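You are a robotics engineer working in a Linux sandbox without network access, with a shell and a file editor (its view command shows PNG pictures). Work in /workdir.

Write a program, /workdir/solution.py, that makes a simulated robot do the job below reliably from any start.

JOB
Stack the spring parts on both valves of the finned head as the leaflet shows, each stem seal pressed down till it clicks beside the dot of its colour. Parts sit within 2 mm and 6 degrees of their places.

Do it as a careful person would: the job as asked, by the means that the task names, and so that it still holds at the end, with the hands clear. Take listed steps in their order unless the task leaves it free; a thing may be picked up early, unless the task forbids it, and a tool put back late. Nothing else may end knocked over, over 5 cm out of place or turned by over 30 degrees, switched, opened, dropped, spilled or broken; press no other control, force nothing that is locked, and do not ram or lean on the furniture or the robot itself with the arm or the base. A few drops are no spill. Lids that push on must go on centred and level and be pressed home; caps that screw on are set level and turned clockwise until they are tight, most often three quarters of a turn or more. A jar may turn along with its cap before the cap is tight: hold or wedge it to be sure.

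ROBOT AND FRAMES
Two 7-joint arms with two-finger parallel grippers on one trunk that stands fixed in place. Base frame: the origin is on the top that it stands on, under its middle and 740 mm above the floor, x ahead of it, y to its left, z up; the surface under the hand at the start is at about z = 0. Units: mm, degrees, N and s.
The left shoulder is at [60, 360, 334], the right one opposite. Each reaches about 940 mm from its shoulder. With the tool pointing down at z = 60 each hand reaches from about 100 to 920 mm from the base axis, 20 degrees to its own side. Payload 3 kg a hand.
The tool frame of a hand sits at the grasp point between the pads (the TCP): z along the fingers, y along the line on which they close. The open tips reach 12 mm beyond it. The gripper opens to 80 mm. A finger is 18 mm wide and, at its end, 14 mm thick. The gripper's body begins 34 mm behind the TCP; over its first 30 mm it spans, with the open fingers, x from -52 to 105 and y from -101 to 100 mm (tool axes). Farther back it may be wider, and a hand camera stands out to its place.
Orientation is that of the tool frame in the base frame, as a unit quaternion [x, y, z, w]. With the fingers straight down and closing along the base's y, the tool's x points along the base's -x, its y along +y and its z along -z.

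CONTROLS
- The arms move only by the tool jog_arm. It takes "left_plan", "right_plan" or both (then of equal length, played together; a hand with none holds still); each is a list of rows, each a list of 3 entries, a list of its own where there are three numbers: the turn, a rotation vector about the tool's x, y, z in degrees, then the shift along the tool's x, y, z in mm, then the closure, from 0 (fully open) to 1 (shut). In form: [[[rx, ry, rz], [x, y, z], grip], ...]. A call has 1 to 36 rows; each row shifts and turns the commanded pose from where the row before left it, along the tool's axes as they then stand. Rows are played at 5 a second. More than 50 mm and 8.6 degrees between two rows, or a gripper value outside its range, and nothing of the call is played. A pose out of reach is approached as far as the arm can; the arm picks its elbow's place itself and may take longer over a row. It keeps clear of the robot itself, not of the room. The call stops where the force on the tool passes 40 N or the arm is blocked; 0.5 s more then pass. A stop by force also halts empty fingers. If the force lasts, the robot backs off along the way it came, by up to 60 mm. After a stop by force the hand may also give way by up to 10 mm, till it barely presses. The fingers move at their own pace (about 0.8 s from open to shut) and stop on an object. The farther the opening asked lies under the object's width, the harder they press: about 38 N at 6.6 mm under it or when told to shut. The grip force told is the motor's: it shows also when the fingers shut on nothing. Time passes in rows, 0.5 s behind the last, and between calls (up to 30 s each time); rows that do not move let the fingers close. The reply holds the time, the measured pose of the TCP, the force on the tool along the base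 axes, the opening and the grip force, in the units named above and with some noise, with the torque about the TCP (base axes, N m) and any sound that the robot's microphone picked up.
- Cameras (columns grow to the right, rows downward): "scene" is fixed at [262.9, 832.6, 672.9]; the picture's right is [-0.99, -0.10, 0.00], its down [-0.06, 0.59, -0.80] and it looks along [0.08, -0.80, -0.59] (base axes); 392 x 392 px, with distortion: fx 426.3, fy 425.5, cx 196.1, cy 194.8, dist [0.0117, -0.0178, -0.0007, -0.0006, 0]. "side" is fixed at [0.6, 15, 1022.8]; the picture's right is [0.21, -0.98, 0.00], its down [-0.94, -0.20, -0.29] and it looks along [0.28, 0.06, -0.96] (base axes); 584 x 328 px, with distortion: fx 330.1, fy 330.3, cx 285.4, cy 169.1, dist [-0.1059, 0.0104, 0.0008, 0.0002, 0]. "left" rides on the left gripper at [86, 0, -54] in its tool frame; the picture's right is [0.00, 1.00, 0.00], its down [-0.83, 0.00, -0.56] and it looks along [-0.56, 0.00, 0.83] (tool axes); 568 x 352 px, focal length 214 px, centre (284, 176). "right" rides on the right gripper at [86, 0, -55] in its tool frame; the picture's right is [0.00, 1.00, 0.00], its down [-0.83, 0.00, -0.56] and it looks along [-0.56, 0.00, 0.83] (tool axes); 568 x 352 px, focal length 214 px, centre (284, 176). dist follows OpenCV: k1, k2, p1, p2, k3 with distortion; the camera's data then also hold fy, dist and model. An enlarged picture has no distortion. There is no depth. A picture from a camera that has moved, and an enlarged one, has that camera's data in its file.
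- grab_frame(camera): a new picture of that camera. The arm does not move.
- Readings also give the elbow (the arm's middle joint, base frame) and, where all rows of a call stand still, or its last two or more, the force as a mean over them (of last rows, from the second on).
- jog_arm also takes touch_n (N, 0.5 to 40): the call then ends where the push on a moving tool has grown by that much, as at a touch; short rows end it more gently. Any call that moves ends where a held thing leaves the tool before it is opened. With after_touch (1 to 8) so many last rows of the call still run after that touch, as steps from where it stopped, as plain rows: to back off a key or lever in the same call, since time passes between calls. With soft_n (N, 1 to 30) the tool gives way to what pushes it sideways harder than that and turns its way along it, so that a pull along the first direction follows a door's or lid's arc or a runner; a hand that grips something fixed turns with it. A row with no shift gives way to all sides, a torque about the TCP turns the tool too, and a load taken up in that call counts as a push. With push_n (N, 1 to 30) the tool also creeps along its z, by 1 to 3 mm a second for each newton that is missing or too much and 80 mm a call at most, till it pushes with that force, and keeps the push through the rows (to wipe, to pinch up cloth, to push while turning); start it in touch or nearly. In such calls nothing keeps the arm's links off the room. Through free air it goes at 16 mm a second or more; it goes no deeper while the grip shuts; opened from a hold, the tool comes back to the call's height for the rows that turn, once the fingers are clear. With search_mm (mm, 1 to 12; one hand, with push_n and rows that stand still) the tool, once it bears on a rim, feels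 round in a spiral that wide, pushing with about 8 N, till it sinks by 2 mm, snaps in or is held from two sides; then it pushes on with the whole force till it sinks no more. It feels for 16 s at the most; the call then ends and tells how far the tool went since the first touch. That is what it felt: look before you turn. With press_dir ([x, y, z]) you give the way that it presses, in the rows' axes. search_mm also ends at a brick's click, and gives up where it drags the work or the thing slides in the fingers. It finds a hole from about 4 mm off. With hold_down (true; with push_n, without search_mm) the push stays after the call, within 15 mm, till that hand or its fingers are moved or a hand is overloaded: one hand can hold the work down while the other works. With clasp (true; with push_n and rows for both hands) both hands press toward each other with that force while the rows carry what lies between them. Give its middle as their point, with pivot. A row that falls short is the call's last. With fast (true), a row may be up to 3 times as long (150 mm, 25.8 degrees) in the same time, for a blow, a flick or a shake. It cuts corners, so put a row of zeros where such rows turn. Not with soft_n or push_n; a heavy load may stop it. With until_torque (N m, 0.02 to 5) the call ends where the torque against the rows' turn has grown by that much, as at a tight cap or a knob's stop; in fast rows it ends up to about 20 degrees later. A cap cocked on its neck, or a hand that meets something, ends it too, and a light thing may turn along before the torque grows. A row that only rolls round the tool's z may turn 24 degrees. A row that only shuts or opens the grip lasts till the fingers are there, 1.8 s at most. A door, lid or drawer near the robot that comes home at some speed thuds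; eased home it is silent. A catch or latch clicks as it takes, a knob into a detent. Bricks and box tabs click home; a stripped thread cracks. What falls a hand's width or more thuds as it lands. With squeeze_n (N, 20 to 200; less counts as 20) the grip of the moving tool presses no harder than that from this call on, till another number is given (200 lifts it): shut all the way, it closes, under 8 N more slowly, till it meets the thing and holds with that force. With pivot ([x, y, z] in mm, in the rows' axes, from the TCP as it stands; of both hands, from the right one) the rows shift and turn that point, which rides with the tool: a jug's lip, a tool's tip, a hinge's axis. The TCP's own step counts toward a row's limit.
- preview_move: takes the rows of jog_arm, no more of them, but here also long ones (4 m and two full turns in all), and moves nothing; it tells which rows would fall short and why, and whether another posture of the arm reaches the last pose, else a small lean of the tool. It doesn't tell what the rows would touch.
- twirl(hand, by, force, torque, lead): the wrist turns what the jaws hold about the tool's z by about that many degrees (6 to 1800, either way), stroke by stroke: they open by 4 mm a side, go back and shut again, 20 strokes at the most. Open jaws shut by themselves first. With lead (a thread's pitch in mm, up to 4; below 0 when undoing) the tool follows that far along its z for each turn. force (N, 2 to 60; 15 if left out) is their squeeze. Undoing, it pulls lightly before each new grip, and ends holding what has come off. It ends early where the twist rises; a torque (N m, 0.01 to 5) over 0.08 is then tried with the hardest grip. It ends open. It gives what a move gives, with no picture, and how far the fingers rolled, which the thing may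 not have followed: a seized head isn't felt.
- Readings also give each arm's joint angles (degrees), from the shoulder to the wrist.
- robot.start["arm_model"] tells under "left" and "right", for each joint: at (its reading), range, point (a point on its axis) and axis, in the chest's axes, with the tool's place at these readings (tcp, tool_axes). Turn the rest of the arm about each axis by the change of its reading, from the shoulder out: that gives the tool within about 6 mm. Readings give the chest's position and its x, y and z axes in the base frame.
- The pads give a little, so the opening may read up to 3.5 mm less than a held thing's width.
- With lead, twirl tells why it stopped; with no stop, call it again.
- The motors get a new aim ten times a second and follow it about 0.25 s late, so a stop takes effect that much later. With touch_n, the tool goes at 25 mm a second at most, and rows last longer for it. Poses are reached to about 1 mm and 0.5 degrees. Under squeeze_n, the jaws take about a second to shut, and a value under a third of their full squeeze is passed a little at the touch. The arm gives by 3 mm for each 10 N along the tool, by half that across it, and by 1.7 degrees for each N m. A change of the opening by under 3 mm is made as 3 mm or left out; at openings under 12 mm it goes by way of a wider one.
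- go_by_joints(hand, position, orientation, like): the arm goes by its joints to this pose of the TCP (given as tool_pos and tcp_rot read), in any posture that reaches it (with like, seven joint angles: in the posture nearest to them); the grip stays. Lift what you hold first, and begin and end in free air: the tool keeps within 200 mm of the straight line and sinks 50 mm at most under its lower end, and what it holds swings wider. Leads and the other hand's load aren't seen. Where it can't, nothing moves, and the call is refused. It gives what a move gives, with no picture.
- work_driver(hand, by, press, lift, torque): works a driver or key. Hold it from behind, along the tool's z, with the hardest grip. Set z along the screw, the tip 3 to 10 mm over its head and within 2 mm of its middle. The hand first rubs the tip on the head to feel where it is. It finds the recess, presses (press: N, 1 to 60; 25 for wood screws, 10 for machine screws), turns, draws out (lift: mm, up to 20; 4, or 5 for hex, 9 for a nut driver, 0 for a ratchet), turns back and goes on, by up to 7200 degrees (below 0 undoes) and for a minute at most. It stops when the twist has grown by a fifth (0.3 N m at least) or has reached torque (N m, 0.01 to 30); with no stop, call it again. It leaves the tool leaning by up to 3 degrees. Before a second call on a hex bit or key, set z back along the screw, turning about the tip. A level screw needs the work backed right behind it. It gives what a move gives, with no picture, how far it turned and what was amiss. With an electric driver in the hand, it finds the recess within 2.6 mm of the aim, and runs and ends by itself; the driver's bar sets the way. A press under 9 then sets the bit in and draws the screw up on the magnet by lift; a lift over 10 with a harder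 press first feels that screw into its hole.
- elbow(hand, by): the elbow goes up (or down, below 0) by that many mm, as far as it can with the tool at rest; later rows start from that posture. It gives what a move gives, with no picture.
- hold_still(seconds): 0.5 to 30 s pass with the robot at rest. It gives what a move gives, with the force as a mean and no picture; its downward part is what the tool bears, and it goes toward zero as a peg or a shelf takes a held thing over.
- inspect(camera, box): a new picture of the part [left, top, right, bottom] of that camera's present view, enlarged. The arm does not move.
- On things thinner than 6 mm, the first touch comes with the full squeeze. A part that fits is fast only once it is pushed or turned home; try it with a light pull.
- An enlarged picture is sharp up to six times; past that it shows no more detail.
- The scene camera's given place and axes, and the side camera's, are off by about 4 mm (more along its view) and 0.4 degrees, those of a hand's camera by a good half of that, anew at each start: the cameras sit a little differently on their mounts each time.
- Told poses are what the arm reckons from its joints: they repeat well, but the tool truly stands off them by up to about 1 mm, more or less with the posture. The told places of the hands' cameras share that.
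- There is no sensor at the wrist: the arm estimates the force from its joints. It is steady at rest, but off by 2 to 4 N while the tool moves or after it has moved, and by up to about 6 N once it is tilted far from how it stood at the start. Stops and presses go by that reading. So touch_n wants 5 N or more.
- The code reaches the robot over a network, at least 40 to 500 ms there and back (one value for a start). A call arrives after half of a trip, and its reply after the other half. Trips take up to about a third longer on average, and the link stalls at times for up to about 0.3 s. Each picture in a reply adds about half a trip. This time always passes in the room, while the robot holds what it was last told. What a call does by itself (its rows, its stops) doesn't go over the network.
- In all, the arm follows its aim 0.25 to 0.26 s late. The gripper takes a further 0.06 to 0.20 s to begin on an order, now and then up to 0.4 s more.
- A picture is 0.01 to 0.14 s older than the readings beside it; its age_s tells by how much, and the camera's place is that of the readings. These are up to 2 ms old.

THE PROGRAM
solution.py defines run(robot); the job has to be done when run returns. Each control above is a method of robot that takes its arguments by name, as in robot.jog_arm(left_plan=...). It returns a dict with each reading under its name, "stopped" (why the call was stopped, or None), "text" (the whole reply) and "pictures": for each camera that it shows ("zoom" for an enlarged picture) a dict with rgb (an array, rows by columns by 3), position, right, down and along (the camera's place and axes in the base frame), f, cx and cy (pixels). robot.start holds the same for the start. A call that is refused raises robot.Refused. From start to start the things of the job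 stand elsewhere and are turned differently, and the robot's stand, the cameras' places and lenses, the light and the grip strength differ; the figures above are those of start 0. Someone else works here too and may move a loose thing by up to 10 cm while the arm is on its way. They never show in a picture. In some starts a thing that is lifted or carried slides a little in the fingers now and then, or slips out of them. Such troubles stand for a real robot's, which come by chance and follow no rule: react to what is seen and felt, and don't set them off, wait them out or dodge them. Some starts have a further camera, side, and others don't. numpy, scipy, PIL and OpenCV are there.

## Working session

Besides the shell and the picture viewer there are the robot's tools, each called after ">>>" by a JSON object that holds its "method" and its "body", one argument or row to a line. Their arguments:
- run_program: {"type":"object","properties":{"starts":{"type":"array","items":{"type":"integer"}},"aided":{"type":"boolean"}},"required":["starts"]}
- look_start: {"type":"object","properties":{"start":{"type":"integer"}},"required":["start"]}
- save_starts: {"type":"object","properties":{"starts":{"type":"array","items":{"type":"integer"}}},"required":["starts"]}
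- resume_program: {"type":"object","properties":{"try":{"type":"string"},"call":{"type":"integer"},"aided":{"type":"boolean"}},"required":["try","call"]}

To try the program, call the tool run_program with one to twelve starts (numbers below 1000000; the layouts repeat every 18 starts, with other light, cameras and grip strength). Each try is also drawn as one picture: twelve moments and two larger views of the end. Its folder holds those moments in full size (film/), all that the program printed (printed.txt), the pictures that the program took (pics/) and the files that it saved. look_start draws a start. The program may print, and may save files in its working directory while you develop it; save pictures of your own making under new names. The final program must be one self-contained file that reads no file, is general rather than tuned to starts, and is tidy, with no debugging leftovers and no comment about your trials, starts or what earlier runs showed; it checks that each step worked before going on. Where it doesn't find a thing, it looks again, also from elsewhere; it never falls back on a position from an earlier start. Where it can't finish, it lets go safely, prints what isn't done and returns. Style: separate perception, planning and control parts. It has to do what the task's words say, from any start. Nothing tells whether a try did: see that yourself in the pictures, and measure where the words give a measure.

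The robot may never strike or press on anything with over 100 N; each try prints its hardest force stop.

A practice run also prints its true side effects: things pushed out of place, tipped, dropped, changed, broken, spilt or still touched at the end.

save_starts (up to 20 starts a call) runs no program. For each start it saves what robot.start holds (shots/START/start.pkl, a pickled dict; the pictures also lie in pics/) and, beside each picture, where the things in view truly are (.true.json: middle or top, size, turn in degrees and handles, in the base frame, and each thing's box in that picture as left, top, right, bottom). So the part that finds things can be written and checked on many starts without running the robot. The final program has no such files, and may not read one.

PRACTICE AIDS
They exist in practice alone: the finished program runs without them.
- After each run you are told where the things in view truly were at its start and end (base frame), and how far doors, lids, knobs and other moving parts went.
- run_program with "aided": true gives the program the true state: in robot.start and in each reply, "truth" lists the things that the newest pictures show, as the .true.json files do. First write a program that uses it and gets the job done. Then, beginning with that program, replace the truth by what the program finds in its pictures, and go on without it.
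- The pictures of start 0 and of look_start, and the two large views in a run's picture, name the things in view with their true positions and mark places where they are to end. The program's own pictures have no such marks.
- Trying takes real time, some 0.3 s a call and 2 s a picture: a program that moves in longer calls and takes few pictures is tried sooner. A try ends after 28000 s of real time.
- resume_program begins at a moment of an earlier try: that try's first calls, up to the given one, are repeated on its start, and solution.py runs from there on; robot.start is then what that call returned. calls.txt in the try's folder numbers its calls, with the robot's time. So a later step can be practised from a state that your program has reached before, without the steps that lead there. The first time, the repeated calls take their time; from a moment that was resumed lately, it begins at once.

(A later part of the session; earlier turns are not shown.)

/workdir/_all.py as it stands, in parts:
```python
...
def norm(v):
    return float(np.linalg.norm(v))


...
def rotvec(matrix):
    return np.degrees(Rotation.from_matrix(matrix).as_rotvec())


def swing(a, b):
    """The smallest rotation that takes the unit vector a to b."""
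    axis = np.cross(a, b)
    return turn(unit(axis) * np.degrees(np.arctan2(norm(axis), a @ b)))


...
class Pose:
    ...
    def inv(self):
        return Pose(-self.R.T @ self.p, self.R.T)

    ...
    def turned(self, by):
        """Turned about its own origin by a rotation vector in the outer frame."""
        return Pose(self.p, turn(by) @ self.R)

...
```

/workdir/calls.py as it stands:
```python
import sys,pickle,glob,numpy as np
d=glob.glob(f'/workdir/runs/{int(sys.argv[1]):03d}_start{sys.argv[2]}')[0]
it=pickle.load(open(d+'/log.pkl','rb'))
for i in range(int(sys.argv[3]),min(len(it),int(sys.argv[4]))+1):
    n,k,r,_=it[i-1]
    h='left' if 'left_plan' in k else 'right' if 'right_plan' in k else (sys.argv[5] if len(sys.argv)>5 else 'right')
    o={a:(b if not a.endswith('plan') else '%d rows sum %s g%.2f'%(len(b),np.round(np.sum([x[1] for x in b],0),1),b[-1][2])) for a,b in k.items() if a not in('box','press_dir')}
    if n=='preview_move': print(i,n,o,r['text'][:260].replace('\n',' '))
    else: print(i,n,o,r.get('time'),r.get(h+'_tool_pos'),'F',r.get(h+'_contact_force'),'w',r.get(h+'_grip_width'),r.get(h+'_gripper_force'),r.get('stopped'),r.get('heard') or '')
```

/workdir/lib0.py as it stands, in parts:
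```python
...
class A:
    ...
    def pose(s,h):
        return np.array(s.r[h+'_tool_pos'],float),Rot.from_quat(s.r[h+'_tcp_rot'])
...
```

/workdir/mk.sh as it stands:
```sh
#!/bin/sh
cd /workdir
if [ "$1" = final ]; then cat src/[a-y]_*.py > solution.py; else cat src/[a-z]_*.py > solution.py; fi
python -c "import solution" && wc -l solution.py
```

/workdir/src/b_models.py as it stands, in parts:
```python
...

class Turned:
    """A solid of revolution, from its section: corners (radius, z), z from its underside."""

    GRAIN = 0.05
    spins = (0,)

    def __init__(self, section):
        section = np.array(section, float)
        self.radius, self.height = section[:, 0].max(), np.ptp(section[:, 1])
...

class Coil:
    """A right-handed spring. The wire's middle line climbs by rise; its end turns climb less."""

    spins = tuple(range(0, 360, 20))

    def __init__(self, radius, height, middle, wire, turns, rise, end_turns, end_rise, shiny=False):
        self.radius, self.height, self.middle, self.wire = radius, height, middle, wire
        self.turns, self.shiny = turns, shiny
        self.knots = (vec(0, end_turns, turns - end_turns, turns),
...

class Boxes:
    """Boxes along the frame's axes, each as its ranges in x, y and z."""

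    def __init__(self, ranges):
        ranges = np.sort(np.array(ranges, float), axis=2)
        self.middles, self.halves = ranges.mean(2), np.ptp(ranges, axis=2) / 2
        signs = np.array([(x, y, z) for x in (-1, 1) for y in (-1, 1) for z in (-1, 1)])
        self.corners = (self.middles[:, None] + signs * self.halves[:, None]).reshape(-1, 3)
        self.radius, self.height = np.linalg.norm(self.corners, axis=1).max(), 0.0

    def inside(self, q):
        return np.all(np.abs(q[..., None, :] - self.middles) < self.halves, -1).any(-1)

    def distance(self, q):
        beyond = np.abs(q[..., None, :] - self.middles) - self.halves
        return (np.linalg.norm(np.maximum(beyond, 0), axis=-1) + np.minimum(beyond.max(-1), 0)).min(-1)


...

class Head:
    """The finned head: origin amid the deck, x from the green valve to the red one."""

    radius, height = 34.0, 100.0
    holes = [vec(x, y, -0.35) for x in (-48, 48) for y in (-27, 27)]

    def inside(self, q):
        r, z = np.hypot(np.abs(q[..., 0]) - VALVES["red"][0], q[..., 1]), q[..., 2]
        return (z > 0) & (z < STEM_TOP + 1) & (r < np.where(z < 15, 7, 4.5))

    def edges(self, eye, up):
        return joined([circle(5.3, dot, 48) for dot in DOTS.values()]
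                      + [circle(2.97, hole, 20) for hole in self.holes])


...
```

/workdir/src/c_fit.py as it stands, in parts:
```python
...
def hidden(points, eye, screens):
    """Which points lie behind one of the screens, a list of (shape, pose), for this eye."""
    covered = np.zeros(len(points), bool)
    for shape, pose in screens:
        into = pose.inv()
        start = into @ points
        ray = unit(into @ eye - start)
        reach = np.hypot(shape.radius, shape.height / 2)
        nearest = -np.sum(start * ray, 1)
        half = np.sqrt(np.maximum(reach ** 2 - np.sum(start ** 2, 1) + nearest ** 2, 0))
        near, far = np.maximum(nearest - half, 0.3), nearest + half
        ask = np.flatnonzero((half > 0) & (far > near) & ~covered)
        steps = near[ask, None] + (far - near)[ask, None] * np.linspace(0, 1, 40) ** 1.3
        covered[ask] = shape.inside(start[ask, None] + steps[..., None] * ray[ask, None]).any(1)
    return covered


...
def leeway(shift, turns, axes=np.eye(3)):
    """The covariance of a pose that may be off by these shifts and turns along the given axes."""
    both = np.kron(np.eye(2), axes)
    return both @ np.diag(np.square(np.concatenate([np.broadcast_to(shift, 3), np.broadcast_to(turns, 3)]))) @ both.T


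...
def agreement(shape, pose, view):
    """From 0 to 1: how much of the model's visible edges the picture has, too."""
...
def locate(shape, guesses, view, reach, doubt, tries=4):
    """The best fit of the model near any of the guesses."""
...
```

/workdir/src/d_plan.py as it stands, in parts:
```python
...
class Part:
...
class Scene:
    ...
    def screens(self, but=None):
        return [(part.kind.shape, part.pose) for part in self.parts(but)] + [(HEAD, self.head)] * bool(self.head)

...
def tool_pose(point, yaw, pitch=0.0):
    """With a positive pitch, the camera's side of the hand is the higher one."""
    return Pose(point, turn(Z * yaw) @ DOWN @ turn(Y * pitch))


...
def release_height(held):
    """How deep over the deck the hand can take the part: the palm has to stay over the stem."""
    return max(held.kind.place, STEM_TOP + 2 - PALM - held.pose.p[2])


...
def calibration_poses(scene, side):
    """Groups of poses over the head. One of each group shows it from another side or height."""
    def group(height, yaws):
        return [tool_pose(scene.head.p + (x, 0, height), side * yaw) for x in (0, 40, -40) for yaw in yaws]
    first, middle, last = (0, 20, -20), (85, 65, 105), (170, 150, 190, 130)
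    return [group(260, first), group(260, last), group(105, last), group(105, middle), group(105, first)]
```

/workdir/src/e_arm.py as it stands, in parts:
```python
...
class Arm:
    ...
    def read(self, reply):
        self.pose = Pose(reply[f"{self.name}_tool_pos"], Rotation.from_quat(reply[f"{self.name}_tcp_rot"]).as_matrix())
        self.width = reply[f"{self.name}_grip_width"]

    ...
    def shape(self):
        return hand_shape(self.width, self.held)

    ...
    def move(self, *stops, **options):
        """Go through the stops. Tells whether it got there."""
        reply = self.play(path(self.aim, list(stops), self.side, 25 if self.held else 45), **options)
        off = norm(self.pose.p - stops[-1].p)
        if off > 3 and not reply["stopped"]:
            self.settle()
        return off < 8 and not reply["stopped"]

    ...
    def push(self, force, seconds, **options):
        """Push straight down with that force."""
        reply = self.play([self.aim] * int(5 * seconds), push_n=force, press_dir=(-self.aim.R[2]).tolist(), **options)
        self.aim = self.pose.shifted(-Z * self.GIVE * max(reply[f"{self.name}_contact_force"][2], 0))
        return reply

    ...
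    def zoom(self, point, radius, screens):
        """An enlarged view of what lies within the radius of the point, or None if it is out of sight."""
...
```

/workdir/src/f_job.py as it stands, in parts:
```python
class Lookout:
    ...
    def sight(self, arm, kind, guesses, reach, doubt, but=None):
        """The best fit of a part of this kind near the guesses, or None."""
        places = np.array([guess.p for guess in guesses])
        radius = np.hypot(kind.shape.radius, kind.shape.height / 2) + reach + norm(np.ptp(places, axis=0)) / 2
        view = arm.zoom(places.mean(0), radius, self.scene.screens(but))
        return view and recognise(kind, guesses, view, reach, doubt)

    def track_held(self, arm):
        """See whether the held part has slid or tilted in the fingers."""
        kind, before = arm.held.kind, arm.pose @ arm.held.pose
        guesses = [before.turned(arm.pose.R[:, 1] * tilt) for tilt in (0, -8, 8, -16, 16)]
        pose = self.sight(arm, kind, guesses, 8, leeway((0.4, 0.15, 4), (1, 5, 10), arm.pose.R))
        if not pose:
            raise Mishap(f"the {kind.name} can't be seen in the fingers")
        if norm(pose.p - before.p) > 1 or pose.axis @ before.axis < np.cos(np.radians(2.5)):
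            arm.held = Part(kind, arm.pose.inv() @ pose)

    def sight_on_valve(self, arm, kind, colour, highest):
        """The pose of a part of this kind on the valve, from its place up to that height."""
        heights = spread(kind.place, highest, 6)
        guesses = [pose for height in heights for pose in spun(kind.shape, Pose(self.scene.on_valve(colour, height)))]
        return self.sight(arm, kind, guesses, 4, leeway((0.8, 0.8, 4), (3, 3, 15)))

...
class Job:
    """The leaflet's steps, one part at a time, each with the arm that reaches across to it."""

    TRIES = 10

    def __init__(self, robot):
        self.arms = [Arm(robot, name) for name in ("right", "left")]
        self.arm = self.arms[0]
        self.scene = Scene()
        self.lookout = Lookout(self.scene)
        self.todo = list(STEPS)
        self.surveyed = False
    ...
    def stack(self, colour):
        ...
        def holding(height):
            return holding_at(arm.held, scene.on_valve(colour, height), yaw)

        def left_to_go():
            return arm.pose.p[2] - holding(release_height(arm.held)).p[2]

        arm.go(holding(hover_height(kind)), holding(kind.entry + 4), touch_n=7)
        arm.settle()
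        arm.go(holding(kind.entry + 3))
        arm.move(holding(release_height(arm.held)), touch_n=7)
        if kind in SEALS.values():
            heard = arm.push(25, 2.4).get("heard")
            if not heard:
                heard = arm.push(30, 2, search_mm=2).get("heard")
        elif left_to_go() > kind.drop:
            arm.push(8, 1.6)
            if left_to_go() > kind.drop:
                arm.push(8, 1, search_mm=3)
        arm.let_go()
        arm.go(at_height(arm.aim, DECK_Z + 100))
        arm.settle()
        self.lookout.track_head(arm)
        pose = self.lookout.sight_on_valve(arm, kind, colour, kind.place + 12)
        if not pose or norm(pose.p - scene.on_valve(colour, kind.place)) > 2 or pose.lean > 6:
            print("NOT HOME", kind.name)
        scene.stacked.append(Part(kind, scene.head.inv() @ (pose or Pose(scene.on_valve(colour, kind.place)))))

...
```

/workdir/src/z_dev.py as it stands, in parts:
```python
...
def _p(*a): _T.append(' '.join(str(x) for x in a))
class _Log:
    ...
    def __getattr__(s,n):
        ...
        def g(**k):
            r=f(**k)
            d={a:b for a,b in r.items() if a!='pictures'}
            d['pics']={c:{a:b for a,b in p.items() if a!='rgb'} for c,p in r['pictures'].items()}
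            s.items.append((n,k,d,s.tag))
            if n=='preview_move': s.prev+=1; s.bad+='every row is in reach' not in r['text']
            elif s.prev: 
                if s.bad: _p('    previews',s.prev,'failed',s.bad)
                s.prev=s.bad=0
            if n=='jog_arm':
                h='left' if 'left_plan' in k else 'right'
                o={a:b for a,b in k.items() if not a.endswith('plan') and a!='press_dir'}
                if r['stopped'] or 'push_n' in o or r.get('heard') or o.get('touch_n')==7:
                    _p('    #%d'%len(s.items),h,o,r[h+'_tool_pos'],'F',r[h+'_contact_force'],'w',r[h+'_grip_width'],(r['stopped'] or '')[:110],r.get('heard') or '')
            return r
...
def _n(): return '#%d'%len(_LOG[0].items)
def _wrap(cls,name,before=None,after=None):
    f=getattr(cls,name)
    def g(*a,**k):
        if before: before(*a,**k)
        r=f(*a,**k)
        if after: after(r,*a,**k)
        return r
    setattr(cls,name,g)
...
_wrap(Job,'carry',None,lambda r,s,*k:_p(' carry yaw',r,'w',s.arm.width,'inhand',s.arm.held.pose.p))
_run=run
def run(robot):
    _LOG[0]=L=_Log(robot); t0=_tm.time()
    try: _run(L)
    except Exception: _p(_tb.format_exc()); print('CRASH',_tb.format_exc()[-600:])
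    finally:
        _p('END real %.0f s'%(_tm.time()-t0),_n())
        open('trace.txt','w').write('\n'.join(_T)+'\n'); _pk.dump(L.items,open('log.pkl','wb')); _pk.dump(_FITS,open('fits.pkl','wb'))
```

View /workdir/v/c.png

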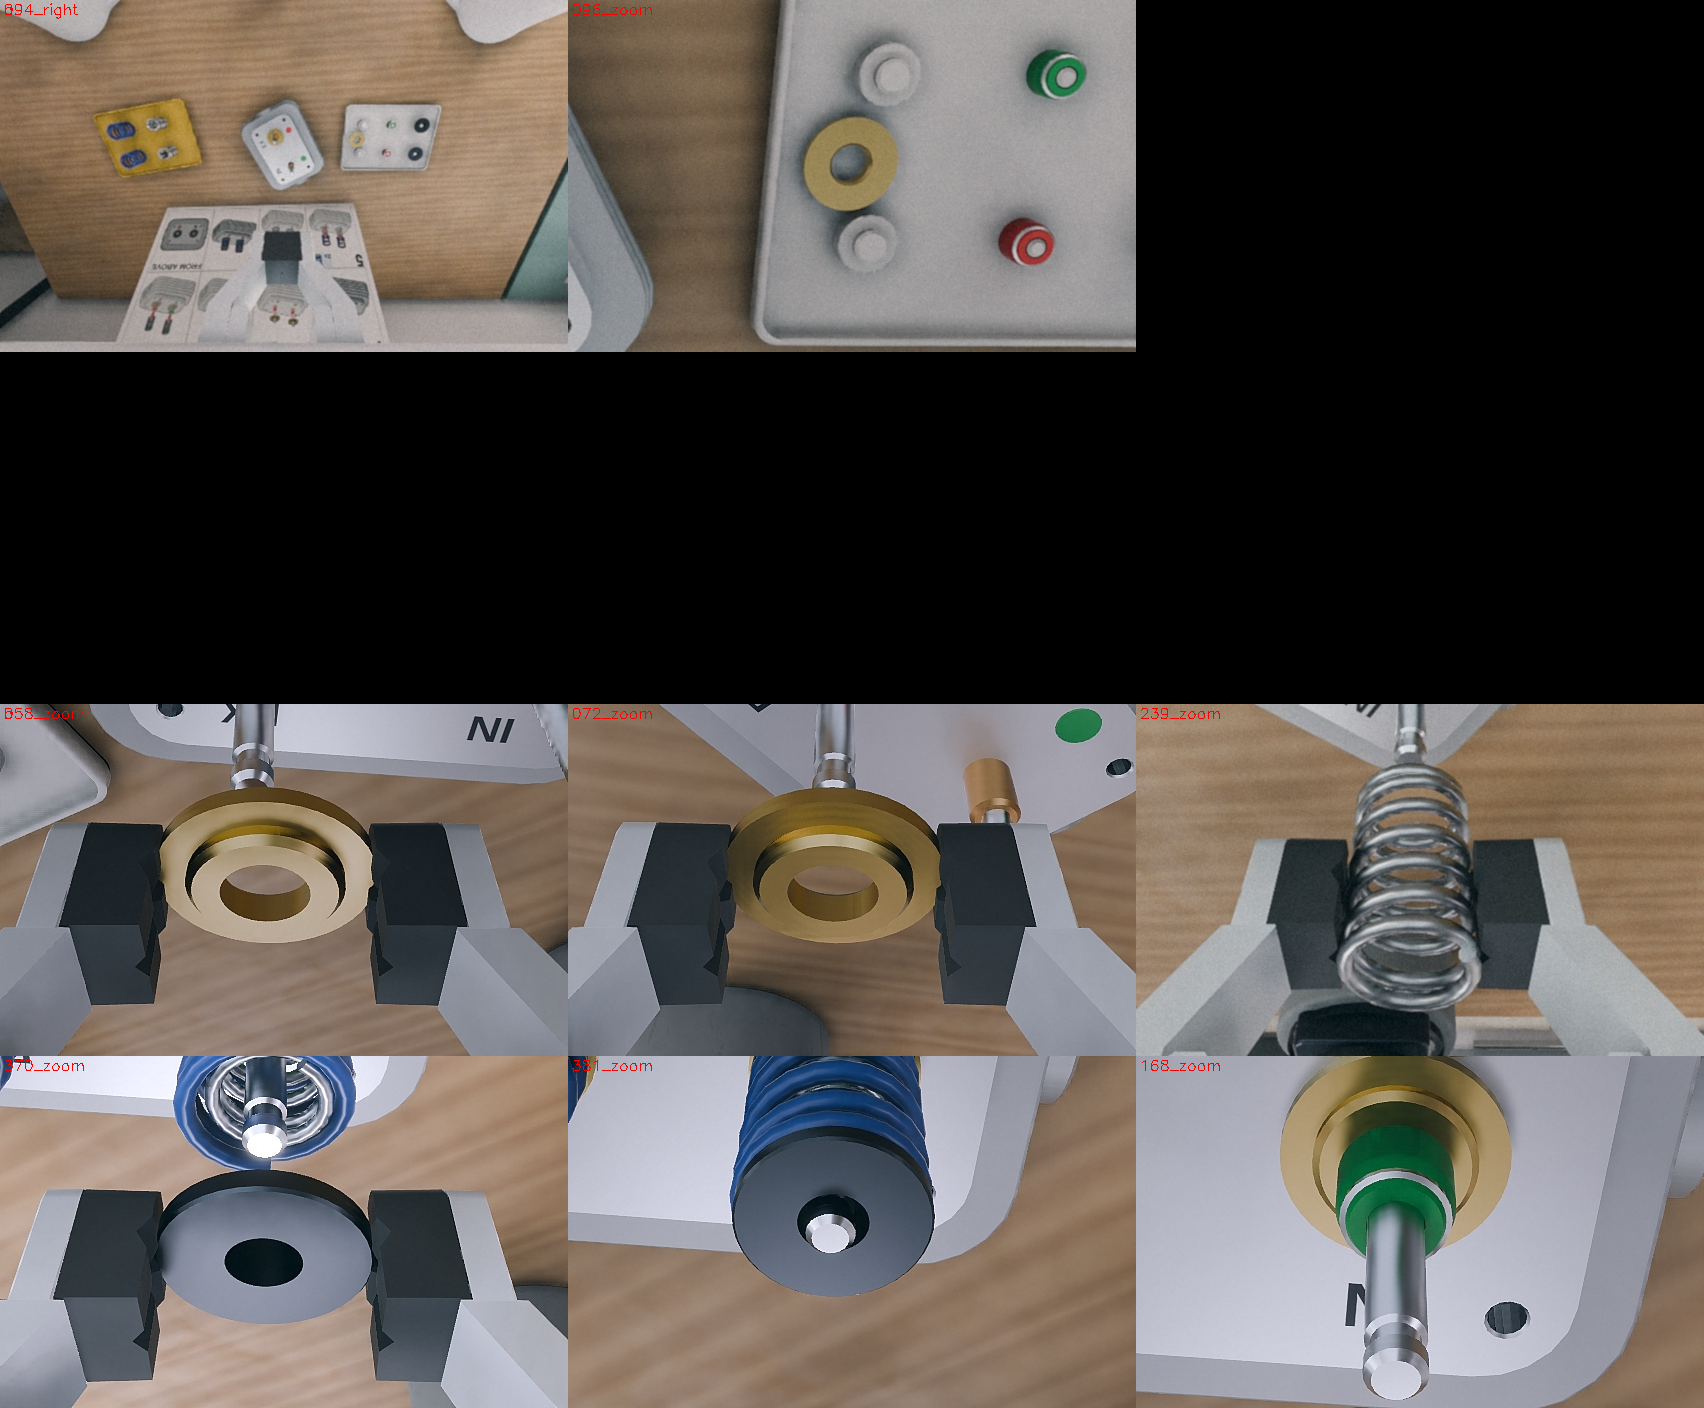

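```bash
cd /workdir && python - <<'E'
s=open('src/d_plan.py').read()
old=s[s.index("    def group(height, yaws):"):s.index("    return [group(260")]
new='''    def group(height, yaws):
        return [tool_pose(scene.head.p + (x, 0, height), side * yaw) for yaw in yaws for x in (0, 35, -35)]
    first, middle, last = (0, 20, 40, 60), (100, 80, 120), (175, 155, 195, 135)
'''
s=s.replace(old,new); open('src/d_plan.py','w').write(s)
s=open('src/f_job.py').read()
old=s[s.index("    def track_held(self, arm):"):s.index("    def sight_on_valve")]
new='''    def track_held(self, arm):
        """See whether the held part has slid or tilted in the fingers."""
        kind, before = arm.held.kind, arm.pose @ arm.held.pose
        guesses = [before.turned(arm.pose.R[:, 1] * tilt) for tilt in (0, -8, 8, -16, 16)]
        view = arm.zoom(before.p, kind.shape.extent + 6, self.scene.screens())
        fit = locate(kind.shape, guesses, view, 8, leeway((0.4, 0.15, 4), (1, 5, 10), arm.pose.R))
        moved = norm(fit.pose.p - before.p) > 1 or fit.pose.axis @ before.axis < np.cos(np.radians(2.5))
        if moved and fit.score > max(0.35, agreement(kind.shape, before, view) + 0.05):
            arm.held = Part(kind, arm.pose.inv() @ fit.pose)

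'''
s=s.replace(old,new)
s=s.replace("radius = np.hypot(kind.shape.radius, kind.shape.height / 2) + reach","radius = kind.shape.extent + reach")
s=s.replace("leeway((0.8, 0.8, 4), (3, 3, 15))","leeway((0.2, 0.2, 4), (3, 3, 15))")
s=s.replace('''        arm.move(holding(release_height(arm.held)), touch_n=7)
''','''        arm.move(holding(release_height(arm.held)), touch_n=14)
''')
s=s.replace('''            arm.push(8, 1.6)
            if left_to_go() > kind.drop:
                arm.push(8, 1, search_mm=3)
''','''            arm.push(8, 1, search_mm=3)
''')
open('src/f_job.py','w').write(s)
s=open('src/b_models.py').read()
s=s.replace('''class Turned:''','''class Shape:
    """It lies within a cylinder of its radius and height about its frame's origin."""

    @property
    def extent(self):
        return float(np.hypot(self.radius, self.height / 2))


class Turned(Shape):''').replace("class Coil:","class Coil(Shape):").replace("class Boxes:","class Boxes(Shape):").replace("class Head:","class Head(Shape):")
open('src/b_models.py','w').write(s)
s=open('src/c_fit.py').read()
s=s.replace("        reach = np.hypot(shape.radius, shape.height / 2)\n","").replace("np.maximum(reach ** 2 - np.sum(start","np.maximum(shape.extent ** 2 - np.sum(start")
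open('src/c_fit.py','w').write(s)
s=open('src/z_dev.py').read()
s=s.replace("o.get('touch_n')==7","o.get('touch_n')==14").replace("'END real %.0f s'%(_tm.time()-t0)","'END real %.0f s cpu %.0f s'%(_tm.time()-t0,_tm.process_time())")
s=s.replace("_run=run","""_wrap(Lookout,'track_held',None,lambda r,s,a:_p('   ',_n(),'held s %.2f'%_last[0].score,(a.pose.inv()@_last[0].pose).p,'tilt',rotvec(swing(-Z,(a.pose.inv()@_last[0].pose).axis))[:2],'kept',a.held.pose.p))
_run=run""")
open('src/z_dev.py','w').write(s)
s=open('src/f_job.py').read()
s=s.replace("TRIES = 10","TRIES = 3")
open('src/f_job.py','w').write(s)
E
./mk.sh
```

```text
1274 solution.py
```

>>> {"method": "run_program", "body": {
  "starts": [0,3,4,5,6,7,8,9]
}}

```text
start 0: the program ran to its end; ended at 70 s after 70 calls; force stops 0; side effects: none; picture: runs/017_start0/film.png
truly, at the start (base frame, mm): finned head middle [193.0, 26.0, 54.0], turned 162.0 degrees; spring seat middle [222.0, 205.0, 16.0], turned -90.0 degrees; inner spring middle [229.0, -141.0, 23.0], turned -98.0 degrees; outer spring middle [220.0, -210.0, 25.0], turned -98.0 degrees; spring retainer middle [222.0, 315.0, 16.0], turned -90.0 degrees; spring seat middle [278.0, 205.0, 16.0], turned -90.0 degrees; inner spring middle [285.0, -149.0, 23.0], turned -98.0 degrees; outer spring middle [275.0, -218.0, 25.0], turned -98.0 degrees; spring retainer middle [278.0, 315.0, 16.0], turned -90.0 degrees; green stem seal middle [222.0, 260.0, 11.0], turned -90.0 degrees; red stem seal middle [278.0, 260.0, 11.0], turned -90.0 degrees; spring leaflet middle [516.0, 94.0, 133.0], turned -73.0 degrees; seal tray middle [250.0, 260.0, 9.0], turned -90.0 degrees
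truly, at the end (base frame, mm): finned head middle [193.0, 26.0, 54.0], turned 162.0 degrees; spring seat middle [222.0, 205.0, 16.0], turned -90.0 degrees; inner spring middle [229.0, -141.0, 23.0], turned -98.0 degrees; outer spring middle [220.0, -210.0, 25.0], turned -98.0 degrees; spring retainer middle [222.0, 315.0, 16.0], turned -90.0 degrees; spring seat middle [278.0, 205.0, 16.0], turned -90.0 degrees; inner spring middle [285.0, -149.0, 23.0], turned -98.0 degrees; outer spring middle [275.0, -218.0, 25.0], turned -98.0 degrees; spring retainer middle [278.0, 315.0, 16.0], turned -90.0 degrees; green stem seal middle [222.0, 260.0, 11.0], turned -90.0 degrees; red stem seal middle [278.0, 260.0, 11.0], turned -90.0 degrees; spring leaflet middle [516.0, 94.0, 133.0], turned -73.0 degrees; spring tray middle [252.0, -180.0, 8.0], turned -98.0 degrees; seal tray middle [250.0, 260.0, 9.0], turned -90.0 degrees
the head can't be seen from enough sides: looking again
the head can't be seen from enough sides: looking again
Giving up: the head can't be seen from enough sides. Not done: spring seat by the red dot, spring seat by the green dot, red stem seal by the red dot, green stem seal by the green dot, inner spring by the red dot, inner spring by the green dot, outer spring by the red dot, outer spring by the green dot, spring retainer by the red dot, spring retainer by the green dot

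start 3: the program ran to its end; ended at 452 s after 311 calls; force stops 1, the hardest at 40 N; side effects: none; picture: runs/017_start3/film.png
truly, at the start (base frame, mm): finned head middle [321.0, -95.0, 54.0], turned -22.0 degrees; spring seat middle [276.0, 55.0, 16.0], turned -87.0 degrees; inner spring middle [270.0, -305.0, 23.0], turned -76.0 degrees; outer spring middle [287.0, -373.0, 25.0], turned -76.0 degrees; spring retainer middle [271.0, 165.0, 16.0], turned -87.0 degrees; spring seat middle [332.0, 57.0, 16.0], turned -87.0 degrees; inner spring middle [325.0, -292.0, 23.0], turned -76.0 degrees; outer spring middle [342.0, -360.0, 25.0], turned -76.0 degrees; spring retainer middle [327.0, 167.0, 16.0], turned -87.0 degrees; green stem seal middle [273.0, 110.0, 11.0], turned -87.0 degrees; red stem seal middle [329.0, 112.0, 11.0], turned -87.0 degrees; spring leaflet middle [561.0, -68.0, 133.0], turned -80.0 degrees; spring tray middle [306.0, -332.0, 8.0], turned -76.0 degrees; seal tray middle [301.0, 111.0, 9.0], turned -87.0 degrees
truly, at the end (base frame, mm): finned head middle [321.0, -95.0, 54.0], turned -22.0 degrees; spring seat middle [294.0, -84.0, 61.0], turned -44.0 degrees; inner spring middle [294.0, -84.0, 81.0], turned -61.0 degrees; outer spring middle [294.0, -84.0, 81.0], turned -75.0 degrees; spring retainer middle [294.0, -84.0, 99.0], turned -89.0 degrees; spring seat middle [348.0, -106.0, 61.0], turned -15.0 degrees; inner spring middle [348.0, -106.0, 81.0], turned -31.0 degrees; outer spring middle [348.0, -107.0, 81.0], turned -76.0 degrees; spring retainer middle [348.0, -107.0, 99.0], turned -59.0 degrees; green stem seal middle [294.0, -84.0, 71.0], turned -89.0 degrees; red stem seal middle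 [348.0, -106.0, 71.0], turned -69.0 degrees; seal tray middle [301.0, 110.0, 9.0], turned -88.0 degrees; spring leaflet middle [561.0, -68.0, 133.0], turned -80.0 degrees

start 4: the program ran to its end; ended at 402 s after 327 calls; force stops 0; side effects: none; picture: runs/017_start4/film.png
truly, at the start (base frame, mm): finned head middle [261.0, -9.0, 54.0], turned -10.0 degrees; spring seat middle [272.0, 155.0, 16.0], turned -90.0 degrees; inner spring middle [284.0, -232.0, 23.0], turned -79.0 degrees; outer spring middle [297.0, -301.0, 25.0], turned -79.0 degrees; spring retainer middle [272.0, 265.0, 16.0], turned -90.0 degrees; spring seat middle [328.0, 155.0, 16.0], turned -90.0 degrees; inner spring middle [339.0, -221.0, 23.0], turned -79.0 degrees; outer spring middle [352.0, -290.0, 25.0], turned -79.0 degrees; spring retainer middle [328.0, 265.0, 16.0], turned -90.0 degrees; green stem seal middle [272.0, 210.0, 11.0], turned -90.0 degrees; red stem seal middle [328.0, 210.0, 11.0], turned -90.0 degrees; spring leaflet middle [574.0, 79.0, 133.0], turned -87.0 degrees; seal tray middle [300.0, 210.0, 9.0], turned -90.0 degrees
truly, at the end (base frame, mm): finned head middle [261.0, -10.0, 54.0], turned -10.0 degrees; spring seat middle [290.0, -15.0, 61.0], turned -105.0 degrees; inner spring middle [289.0, -14.0, 81.0], turned -77.0 degrees; outer spring middle [289.0, -14.0, 81.0], turned -78.0 degrees; spring retainer middle [289.0, -15.0, 99.0], turned -90.0 degrees; spring seat middle [232.0, -4.0, 61.0], turned -135.0 degrees; inner spring middle [232.0, -4.0, 81.0], turned -79.0 degrees; outer spring middle [232.0, -4.0, 81.0], turned -78.0 degrees; spring retainer middle [232.0, -4.0, 99.0], turned -90.0 degrees;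 green stem seal middle [233.0, -4.0, 71.0], turned -89.0 degrees; red stem seal middle [290.0, -15.0, 71.0], turned -76.0 degrees; spring leaflet middle [574.0, 79.0, 133.0], turned -87.0 degrees; seal tray middle [299.0, 210.0, 9.0], turned -90.0 degrees; spring tray middle [318.0, -260.0, 8.0], turned -79.0 degrees
truly, parts that move: blue mailer left front ear turns from 90 (shut) to 0 (open) degrees: -0 at the start, -0 to -0 on the way, -0 at the end; blue mailer left outer wall turns from 90 (shut) to 0 (open) degrees: -0 at the start, -0 to -0 on the way, -0 at the end; blue mailer front wall turns from 90 (shut) to 0 (open) degrees: 0 at the start, 0 to 0 on the way, 0 at the end; blue mailer right inner wall turns from 90 (shut) to 0 (open) degrees: 0 at the start, 0 to 0 on the way, 0 at the end; blue mailer right outer wall turns from 90 (shut) to 0 (open) degrees: -0 at the start, -0 to -0 on the way, -0 at the end
no spring retainer is known: looking again

start 5: the program ran to its end; ended at 488 s after 302 calls; force stops 1, the hardest at 40 N; side effects: none; picture: runs/017_start5/film.png
truly, at the start (base frame, mm): finned head middle [310.0, 2.0, 54.0], turned 107.0 degrees; spring seat middle [272.0, 155.0, 16.0], turned -90.0 degrees; inner spring middle [247.0, -188.0, 23.0], turned -87.0 degrees; outer spring middle [251.0, -258.0, 25.0], turned -87.0 degrees; spring retainer middle [272.0, 265.0, 16.0], turned -90.0 degrees; spring seat middle [328.0, 155.0, 16.0], turned -90.0 degrees; inner spring middle [303.0, -185.0, 23.0], turned -87.0 degrees; outer spring middle [307.0, -255.0, 25.0], turned -87.0 degrees; spring retainer middle [328.0, 265.0, 16.0], turned -90.0 degrees; green stem seal middle [272.0, 210.0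, 11.0], turned -90.0 degrees; red stem seal middle [328.0, 210.0, 11.0], turned -90.0 degrees; spring leaflet middle [565.0, -86.0, 133.0], turned -92.0 degrees; seal tray middle [300.0, 210.0, 9.0], turned -90.0 degrees; spring tray middle [277.0, -222.0, 8.0], turned -87.0 degrees
truly, at the end (base frame, mm): finned head middle [305.0, -2.0, 54.0], turned 104.0 degrees; spring seat middle [312.0, -30.0, 61.0], turned -75.0 degrees; inner spring middle [312.0, -31.0, 81.0], turned -132.0 degrees; outer spring middle [292.0, -275.0, 20.0], turned -141.0 degrees; spring retainer middle [271.0, 264.0, 16.0], turned -90.0 degrees; spring seat middle [298.0, 26.0, 61.0], turned -153.0 degrees; inner spring middle [299.0, 26.0, 81.0], turned -101.0 degrees; outer spring middle [299.0, 26.0, 81.0], turned -58.0 degrees; spring retainer middle [327.0, 264.0, 16.0], turned -90.0 degrees; seal tray middle [299.0, 209.0, 9.0], turned -90.0 degrees; spring tray middle [277.0, -222.0, 8.0], turned -87.0 degrees; spring leaflet middle [565.0, -86.0, 133.0], turned -92.0 degrees
the spring seat isn't where it was: looking again
the outer spring slipped out of the fingers: looking again
the outer spring can't be found: looking again
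Giving up: the outer spring can't be found. Not done: outer spring by the green dot, spring retainer by the red dot, spring retainer by the green dot

start 6: the program ran to its end; ended at 526 s after 476 calls; force stops 1, the hardest at 40 N; side effects: none; picture: runs/017_start6/film.png
truly, at the start (base frame, mm): finned head middle [309.0, -42.0, 54.0], turned 90.0 degrees; spring seat middle [222.0, 105.0, 16.0], turned -90.0 degrees; inner spring middle [229.0, -308.0, 23.0], turned -55.0 degrees; outer spring middle [270.0, -365.0, 25.0], turned -55.0 degrees; spring retainer middle [222.0, 215.0, 16.0], turned -90.0 degrees; spring seat middle [278.0, 105.0, 16.0], turned -90.0 degrees; inner spring middle [275.0, -275.0, 23.0], turned -55.0 degrees; outer spring middle [316.0, -333.0, 25.0], turned -55.0 degrees; spring retainer middle [278.0, 215.0, 16.0], turned -90.0 degrees; green stem seal middle [222.0, 160.0, 11.0], turned -90.0 degrees; red stem seal middle [278.0, 160.0, 11.0], turned -90.0 degrees; spring leaflet middle [536.0, -36.0, 133.0], turned -100.0 degrees; spring tray middle [272.0, -320.0, 8.0], turned -55.0 degrees; seal tray middle [250.0, 160.0, 9.0], turned -90.0 degrees
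truly, at the end (base frame, mm): finned head middle [309.0, -41.0, 54.0], turned 90.0 degrees; spring seat middle [308.0, -70.0, 61.0], turned -134.0 degrees; inner spring middle [309.0, -70.0, 81.0], turned -83.0 degrees; outer spring middle [308.0, -70.0, 81.0], turned -9.0 degrees; spring retainer middle [308.0, -70.0, 99.0], turned -87.0 degrees; spring seat middle [309.0, -12.0, 61.0], turned -104.0 degrees; inner spring middle [309.0, -12.0, 81.0], turned -54.0 degrees; outer spring middle [309.0, -12.0, 81.0], turned -25.0 degrees; spring retainer middle [309.0, -12.0, 99.0], turned -88.0 degrees; green stem seal middle [309.0, -70.0, 71.0], turned -44.0 degrees; red stem seal middle [309.0, -12.0, 71.0], turned -44.0 degrees; spring leaflet middle [536.0, -36.0, 133.0], turned -100.0 degrees; seal tray middle [250.0, 161.0, 9.0], turned -90.0 degrees
there is no way to the valve for the inner spring: looking again

start 7: the program ran to its end; ended at 434 s after 313 calls; force stops 1, the hardest at 40 N; side effects: none; picture: runs/017_start7/film.png
truly, at the start (base frame, mm): finned head middle [282.0, -105.0, 54.0], turned 3.0 degrees; spring seat middle [272.0, 55.0, 16.0], turned -90.0 degrees; inner spring middle [260.0, -275.0, 23.0], turned -94.0 degrees; outer spring middle [255.0, -344.0, 25.0], turned -94.0 degrees; spring retainer middle [272.0, 165.0, 16.0], turned -90.0 degrees; spring seat middle [328.0, 55.0, 16.0], turned -90.0 degrees; inner spring middle [316.0, -279.0, 23.0], turned -94.0 degrees; outer spring middle [311.0, -348.0, 25.0], turned -94.0 degrees; spring retainer middle [328.0, 165.0, 16.0], turned -90.0 degrees; green stem seal middle [272.0, 110.0, 11.0], turned -90.0 degrees; red stem seal middle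 [328.0, 110.0, 11.0], turned -90.0 degrees; spring leaflet middle [521.0, -174.0, 133.0], turned -83.0 degrees; spring tray middle [285.0, -311.0, 8.0], turned -94.0 degrees; seal tray middle [300.0, 110.0, 9.0], turned -90.0 degrees
truly, at the end (base frame, mm): finned head middle [281.0, -105.0, 54.0], turned 3.0 degrees; spring seat middle [311.0, -103.0, 61.0], turned -135.0 degrees; inner spring middle [311.0, -103.0, 81.0], turned -94.0 degrees; outer spring middle [311.0, -103.0, 81.0], turned -94.0 degrees; spring retainer middle [311.0, -103.0, 99.0], turned -44.0 degrees; spring seat middle [252.0, -106.0, 61.0], turned -149.0 degrees; inner spring middle [252.0, -106.0, 81.0], turned -95.0 degrees; outer spring middle [252.0, -106.0, 81.0], turned -95.0 degrees; spring retainer middle [253.0, -106.0, 99.0], turned -92.0 degrees; green stem seal middle [252.0, -106.0, 71.0], turned -91.0 degrees; red stem seal middle [310.0, -103.0, 71.0], turned -90.0 degrees; seal tray middle [299.0, 109.0, 9.0], turned -90.0 degrees; spring leaflet middle [521.0, -174.0, 133.0], turned -83.0 degrees

start 8: the program ran to its end; ended at 93 s after 94 calls; force stops 0; side effects: none; picture: runs/017_start8/film.png
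truly, at the start (base frame, mm): finned head middle [259.0, 8.0, 54.0], turned 72.0 degrees; spring seat middle [272.0, 155.0, 16.0], turned -90.0 degrees; inner spring middle [253.0, -178.0, 23.0], turned -93.0 degrees; outer spring middle [249.0, -248.0, 25.0], turned -93.0 degrees; spring retainer middle [272.0, 265.0, 16.0], turned -90.0 degrees; spring seat middle [328.0, 155.0, 16.0], turned -90.0 degrees; inner spring middle [309.0, -181.0, 23.0], turned -93.0 degrees; outer spring middle [305.0, -251.0, 25.0], turned -93.0 degrees; spring retainer middle [328.0, 265.0, 16.0], turned -90.0 degrees; green stem seal middle [272.0, 210.0, 11.0], turned -90.0 degrees; red stem seal middle [328.0, 210.0, 11.0], turned -90.0 degrees; spring leaflet middle [564.0, -18.0, 133.0], turned -94.0 degrees; seal tray middle [300.0, 210.0, 9.0], turned -90.0 degrees; spring tray middle [279.0, -215.0, 8.0], turned -93.0 degrees
truly, at the end (base frame, mm): finned head middle [259.0, 8.0, 54.0], turned 72.0 degrees; spring seat middle [272.0, 155.0, 16.0], turned -90.0 degrees; inner spring middle [253.0, -178.0, 23.0], turned -93.0 degrees; outer spring middle [249.0, -248.0, 25.0], turned -93.0 degrees; spring retainer middle [272.0, 265.0, 16.0], turned -90.0 degrees; spring seat middle [328.0, 155.0, 16.0], turned -90.0 degrees; inner spring middle [309.0, -181.0, 23.0], turned -93.0 degrees; outer spring middle [305.0, -251.0, 25.0], turned -93.0 degrees; spring retainer middle [328.0, 265.0, 16.0], turned -90.0 degrees; green stem seal middle [272.0, 210.0, 11.0], turned -90.0 degrees; red stem seal middle [328.0, 210.0, 11.0], turned -90.0 degrees; spring leaflet middle [564.0, -18.0, 133.0], turned -94.0 degrees; seal tray middle [300.0, 210.0, 9.0], turned -90.0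 degrees; spring tray middle [279.0, -215.0, 8.0], turned -93.0 degrees
the head isn't where it was: looking again
the head isn't where it was: looking again
Giving up: the head isn't where it was. Not done: spring seat by the red dot, spring seat by the green dot, red stem seal by the red dot, green stem seal by the green dot, inner spring by the red dot, inner spring by the green dot, outer spring by the red dot, outer spring by the green dot, spring retainer by the red dot, spring retainer by the green dot

start 9: the program ran to its end; ended at 566 s after 493 calls; force stops 1, the hardest at 40 N; side effects: inlet retainer is still touched; picture: runs/017_start9/film.png
truly, at the start (base frame, mm): finned head middle [171.0, -98.0, 54.0], turned -166.0 degrees; spring seat middle [222.0, 55.0, 16.0], turned -90.0 degrees; inner spring middle [225.0, -312.0, 23.0], turned -101.0 degrees; outer spring middle [212.0, -381.0, 25.0], turned -101.0 degrees; spring retainer middle [222.0, 165.0, 16.0], turned -90.0 degrees; spring seat middle [278.0, 55.0, 16.0], turned -90.0 degrees; inner spring middle [280.0, -323.0, 23.0], turned -101.0 degrees; outer spring middle [267.0, -392.0, 25.0], turned -101.0 degrees; spring retainer middle [278.0, 165.0, 16.0], turned -90.0 degrees; green stem seal middle [222.0, 110.0, 11.0], turned -90.0 degrees; red stem seal middle [278.0, 110.0, 11.0], turned -90.0 degrees; spring leaflet middle [541.0, -98.0, 133.0], turned -86.0 degrees; spring tray middle [246.0, -352.0, 8.0], turned -101.0 degrees
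truly, at the end (base frame, mm): finned head middle [169.0, -97.0, 54.0], turned -166.0 degrees; spring seat middle [141.0, -104.0, 61.0], turned -45.0 degrees; inner spring middle [141.0, -103.0, 81.0], turned -147.0 degrees; outer spring middle [141.0, -104.0, 81.0], turned -117.0 degrees; spring retainer middle [287.0, 0.0, 351.0], turned -60.0 degrees; spring seat middle [197.0, -90.0, 61.0], turned -105.0 degrees; inner spring middle [197.0, -90.0, 81.0], turned -101.0 degrees; outer spring middle [197.0, -90.0, 81.0], turned -146.0 degrees; spring retainer middle [279.0, 166.0, 16.0], turned -90.0 degrees; green stem seal middle [197.0, -90.0, 71.0], turned -90.0 degrees; red stem seal middle [140.0, -104.0, 71.0], turned 104.0 degrees; seal tray middle [251.0, 111.0, 9.0], turned -90.0 degrees; spring leaflet middle [541.0, -98.0, 133.0], turned -86.0 degrees
there is no way to the valve for the spring seat: looking again
the right hand was stopped on its way: looking again
NOT HOME inner spring
there is no way to the valve for the spring retainer: looking again
there is no way to the valve for the spring retainer: looking again
Giving up: there is no way to the valve for the spring retainer. Not done: spring retainer by the red dot, spring retainer by the green dot
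```

```bash
cd /workdir; for s in 0 3 4 5 6 7 8 9; do echo "== $s: $(tail -1 runs/017_start$s/trace.txt)"; grep -B2 "passed its limit" runs/017_start$s/trace.txt | cut -c1-150; done; echo; sed -n 14,22p runs/017_start0/trace.txt; python calls.py 17 0 18 30 | cut -c1-330; echo; sed -n 14,22p runs/017_start8/trace.txt
```

```text
== 0: END real 69 s cpu 6 s #70
== 3: END real 552 s cpu 12 s #311
   #121 head OK s 0.86 [321.62 -94.43  57.81] -22.36 px 2.8
    #125 right {'touch_n': 14} [295.4, -83.0, 112.8] F [-1.2, 0.2, 0.6] w 14.1 stopped in row 1 (right hand): the force on the tool changed by as much
    #126 right {'push_n': 25} [294.7, -83.0, 78.6] F [-0.4, 0.3, 0.0] w 13.9 stopped in row 11 (right hand): the force on the tool passed its limit at
== 4: END real 511 s cpu 14 s #327
== 5: END real 568 s cpu 17 s #302
   #88 head OK s 0.90 [310.55   1.11  58.07] 106.94 px 2.8
    #92 right {'touch_n': 14} [320.4, -26.9, 79.5] F [-2.1, 2.6, -1.3] w 29.0 stopped in row 1 (right hand): the force on the tool changed by as much 
    #93 right {'push_n': 8, 'search_mm': 3} [313.5, -30.9, 72.8] F [-1.6, 2.2, -0.9] w 29.0 stopped in row 5 (right hand): the force on the tool passe
== 6: END real 689 s cpu 14 s #476
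    #463 held s 0.59 [ 0.39 -0.09  9.87] tilt [-0.16  0.3 ] kept [0.39 0.   9.69]
   #464 head OK s 0.85 [308.28 -41.79  58.02] 89.89 px 2.8
    #468 right {'touch_n': 14} [308.2, -70.6, 112.4] F [-0.8, 0.1, 1.0] w 27.6 stopped in row 1 (right hand): the force on the tool passed its limit a
== 7: END real 526 s cpu 12 s #313
   #74 head OK s 0.89 [ 282.16 -104.78   57.84] 2.35 px 2.9
    #78 right {'touch_n': 14} [254.1, -105.2, 81.4] F [0.9, -1.0, 1.5] w 28.9 stopped in row 1 (right hand): the force on the tool changed by as much 
    #79 right {'push_n': 8, 'search_mm': 3} [253.9, -106.0, 72.8] F [0.6, -0.5, 1.6] w 28.9 stopped in row 5 (right hand): the force on the tool passe
== 8: END real 88 s cpu 5 s #94
== 9: END real 759 s cpu 17 s #493
   #167 head OK s 0.89 [168.61 -96.78  58.11] -166.52 px 2.7
    #171 right {'touch_n': 14} [197.6, -90.4, 111.5] F [0.4, 1.2, -1.2] w 13.9 stopped in row 1 (right hand): the force on the tool changed by as much
    #172 right {'push_n': 25} [197.3, -90.6, 78.2] F [0.7, 0.8, -2.5] w 14.3 stopped in row 10 (right hand): the force on the tool passed its limit at

   #21 head OK s 0.87 [191.22  27.05  58.21] 162.18 px 2.6
   #25 head OK s 0.90 [193.03  24.99  57.43] 162.27 px 2.7
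   #29 head OK s 0.88 [191.44  26.61  58.05] 162.27 px 2.7
!! MISHAP #29 the head can't be seen from enough sides
 survey right #32
   #36 head OK s 0.86 [191.15  27.52  57.83] 162.25 px 2.5
   #40 head OK s 0.86 [191.39  26.89  58.46] 162.19 px 2.6
   #44 head OK s 0.89 [193.04  24.9   57.72] 162.26 px 2.7
   #48 head OK s 0.88 [191.41  26.67  57.98] 162.22 px 2.7
18 preview_move {'right_plan': '2 rows sum [95.8 27.3 65.9] g0.00'} every row is in reach
19 jog_arm {'right_plan': '4 rows sum [97.3 27.3 57.9] g0.00'} 12.7 [190.9, 27.7, 318.5] F [-0.1, -0.6, -0.8] w 79.9 0.0 None 
20 hold_still {'seconds': 0.6} 13.9 [190.8, 27.6, 318.1] F [-0.2, -0.5, -1.0] w 79.9 0.1 None 
21 inspect {'camera': 'right'} None None F None w None None None 
22 preview_move {'right_plan': '5 rows sum [ 25.8  16.6 155. ] g0.00'} every row is in reach
23 jog_arm {'right_plan': '17 rows sum [ 21.2  21.6 155. ] g0.00'} 18.9 [155.4, 27.3, 162.5] F [-0.9, 1.7, -1.1] w 79.9 0.1 None 
24 hold_still {'seconds': 0.6} 20.2 [155.5, 27.3, 162.5] F [-0.9, 1.4, -0.6] w 79.9 0.0 None 
25 inspect {'camera': 'right'} None None F None w None None None 
26 preview_move {'right_plan': '4 rows sum [-12.6 -29.3  -0.5] g0.00'} every row is in reach
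27 jog_arm {'right_plan': '14 rows sum [-18.5 -25.4  -0.5] g0.00'} 24.0 [191.9, 27.3, 162.9] F [-2.2, 0.1, 1.0] w 79.9 0.1 None 
28 hold_still {'seconds': 0.6} 25.3 [192.0, 27.4, 163.1] F [-2.2, 0.2, 1.0] w 79.9 0.1 None 
29 inspect {'camera': 'right'} None None F None w None None None 
30 jog_arm {'right_plan': '1 rows sum [ -0.1  -0.1 -45. ] g0.00'} 26.4 [192.4, 26.4, 207.9] F [-1.1, 0.9, -0.1] w 79.9 0.0 None 

   #21 head OK s 0.90 [257.93   6.14  63.35] 72.03 px 2.6
   #25 head OK s 0.87 [259.79   9.36  62.93] 71.99 px 2.6
   #29 head OK s 0.88 [259.65   9.31  63.59] 71.99 px 2.7
   #33 head OK s 0.88 [259.71   7.04  63.92] 72.07 px 2.7
   #37 head no s 0.44 [261.06   7.81  59.26] 72.11 px 2.7
!! MISHAP #37 the head isn't where it was
 survey right #40
   #44 head OK s 0.87 [259.78   6.06  62.33] 72.08 px 2.7
   #48 head OK s 0.89 [258.     6.27  63.17] 72.03 px 2.6
```

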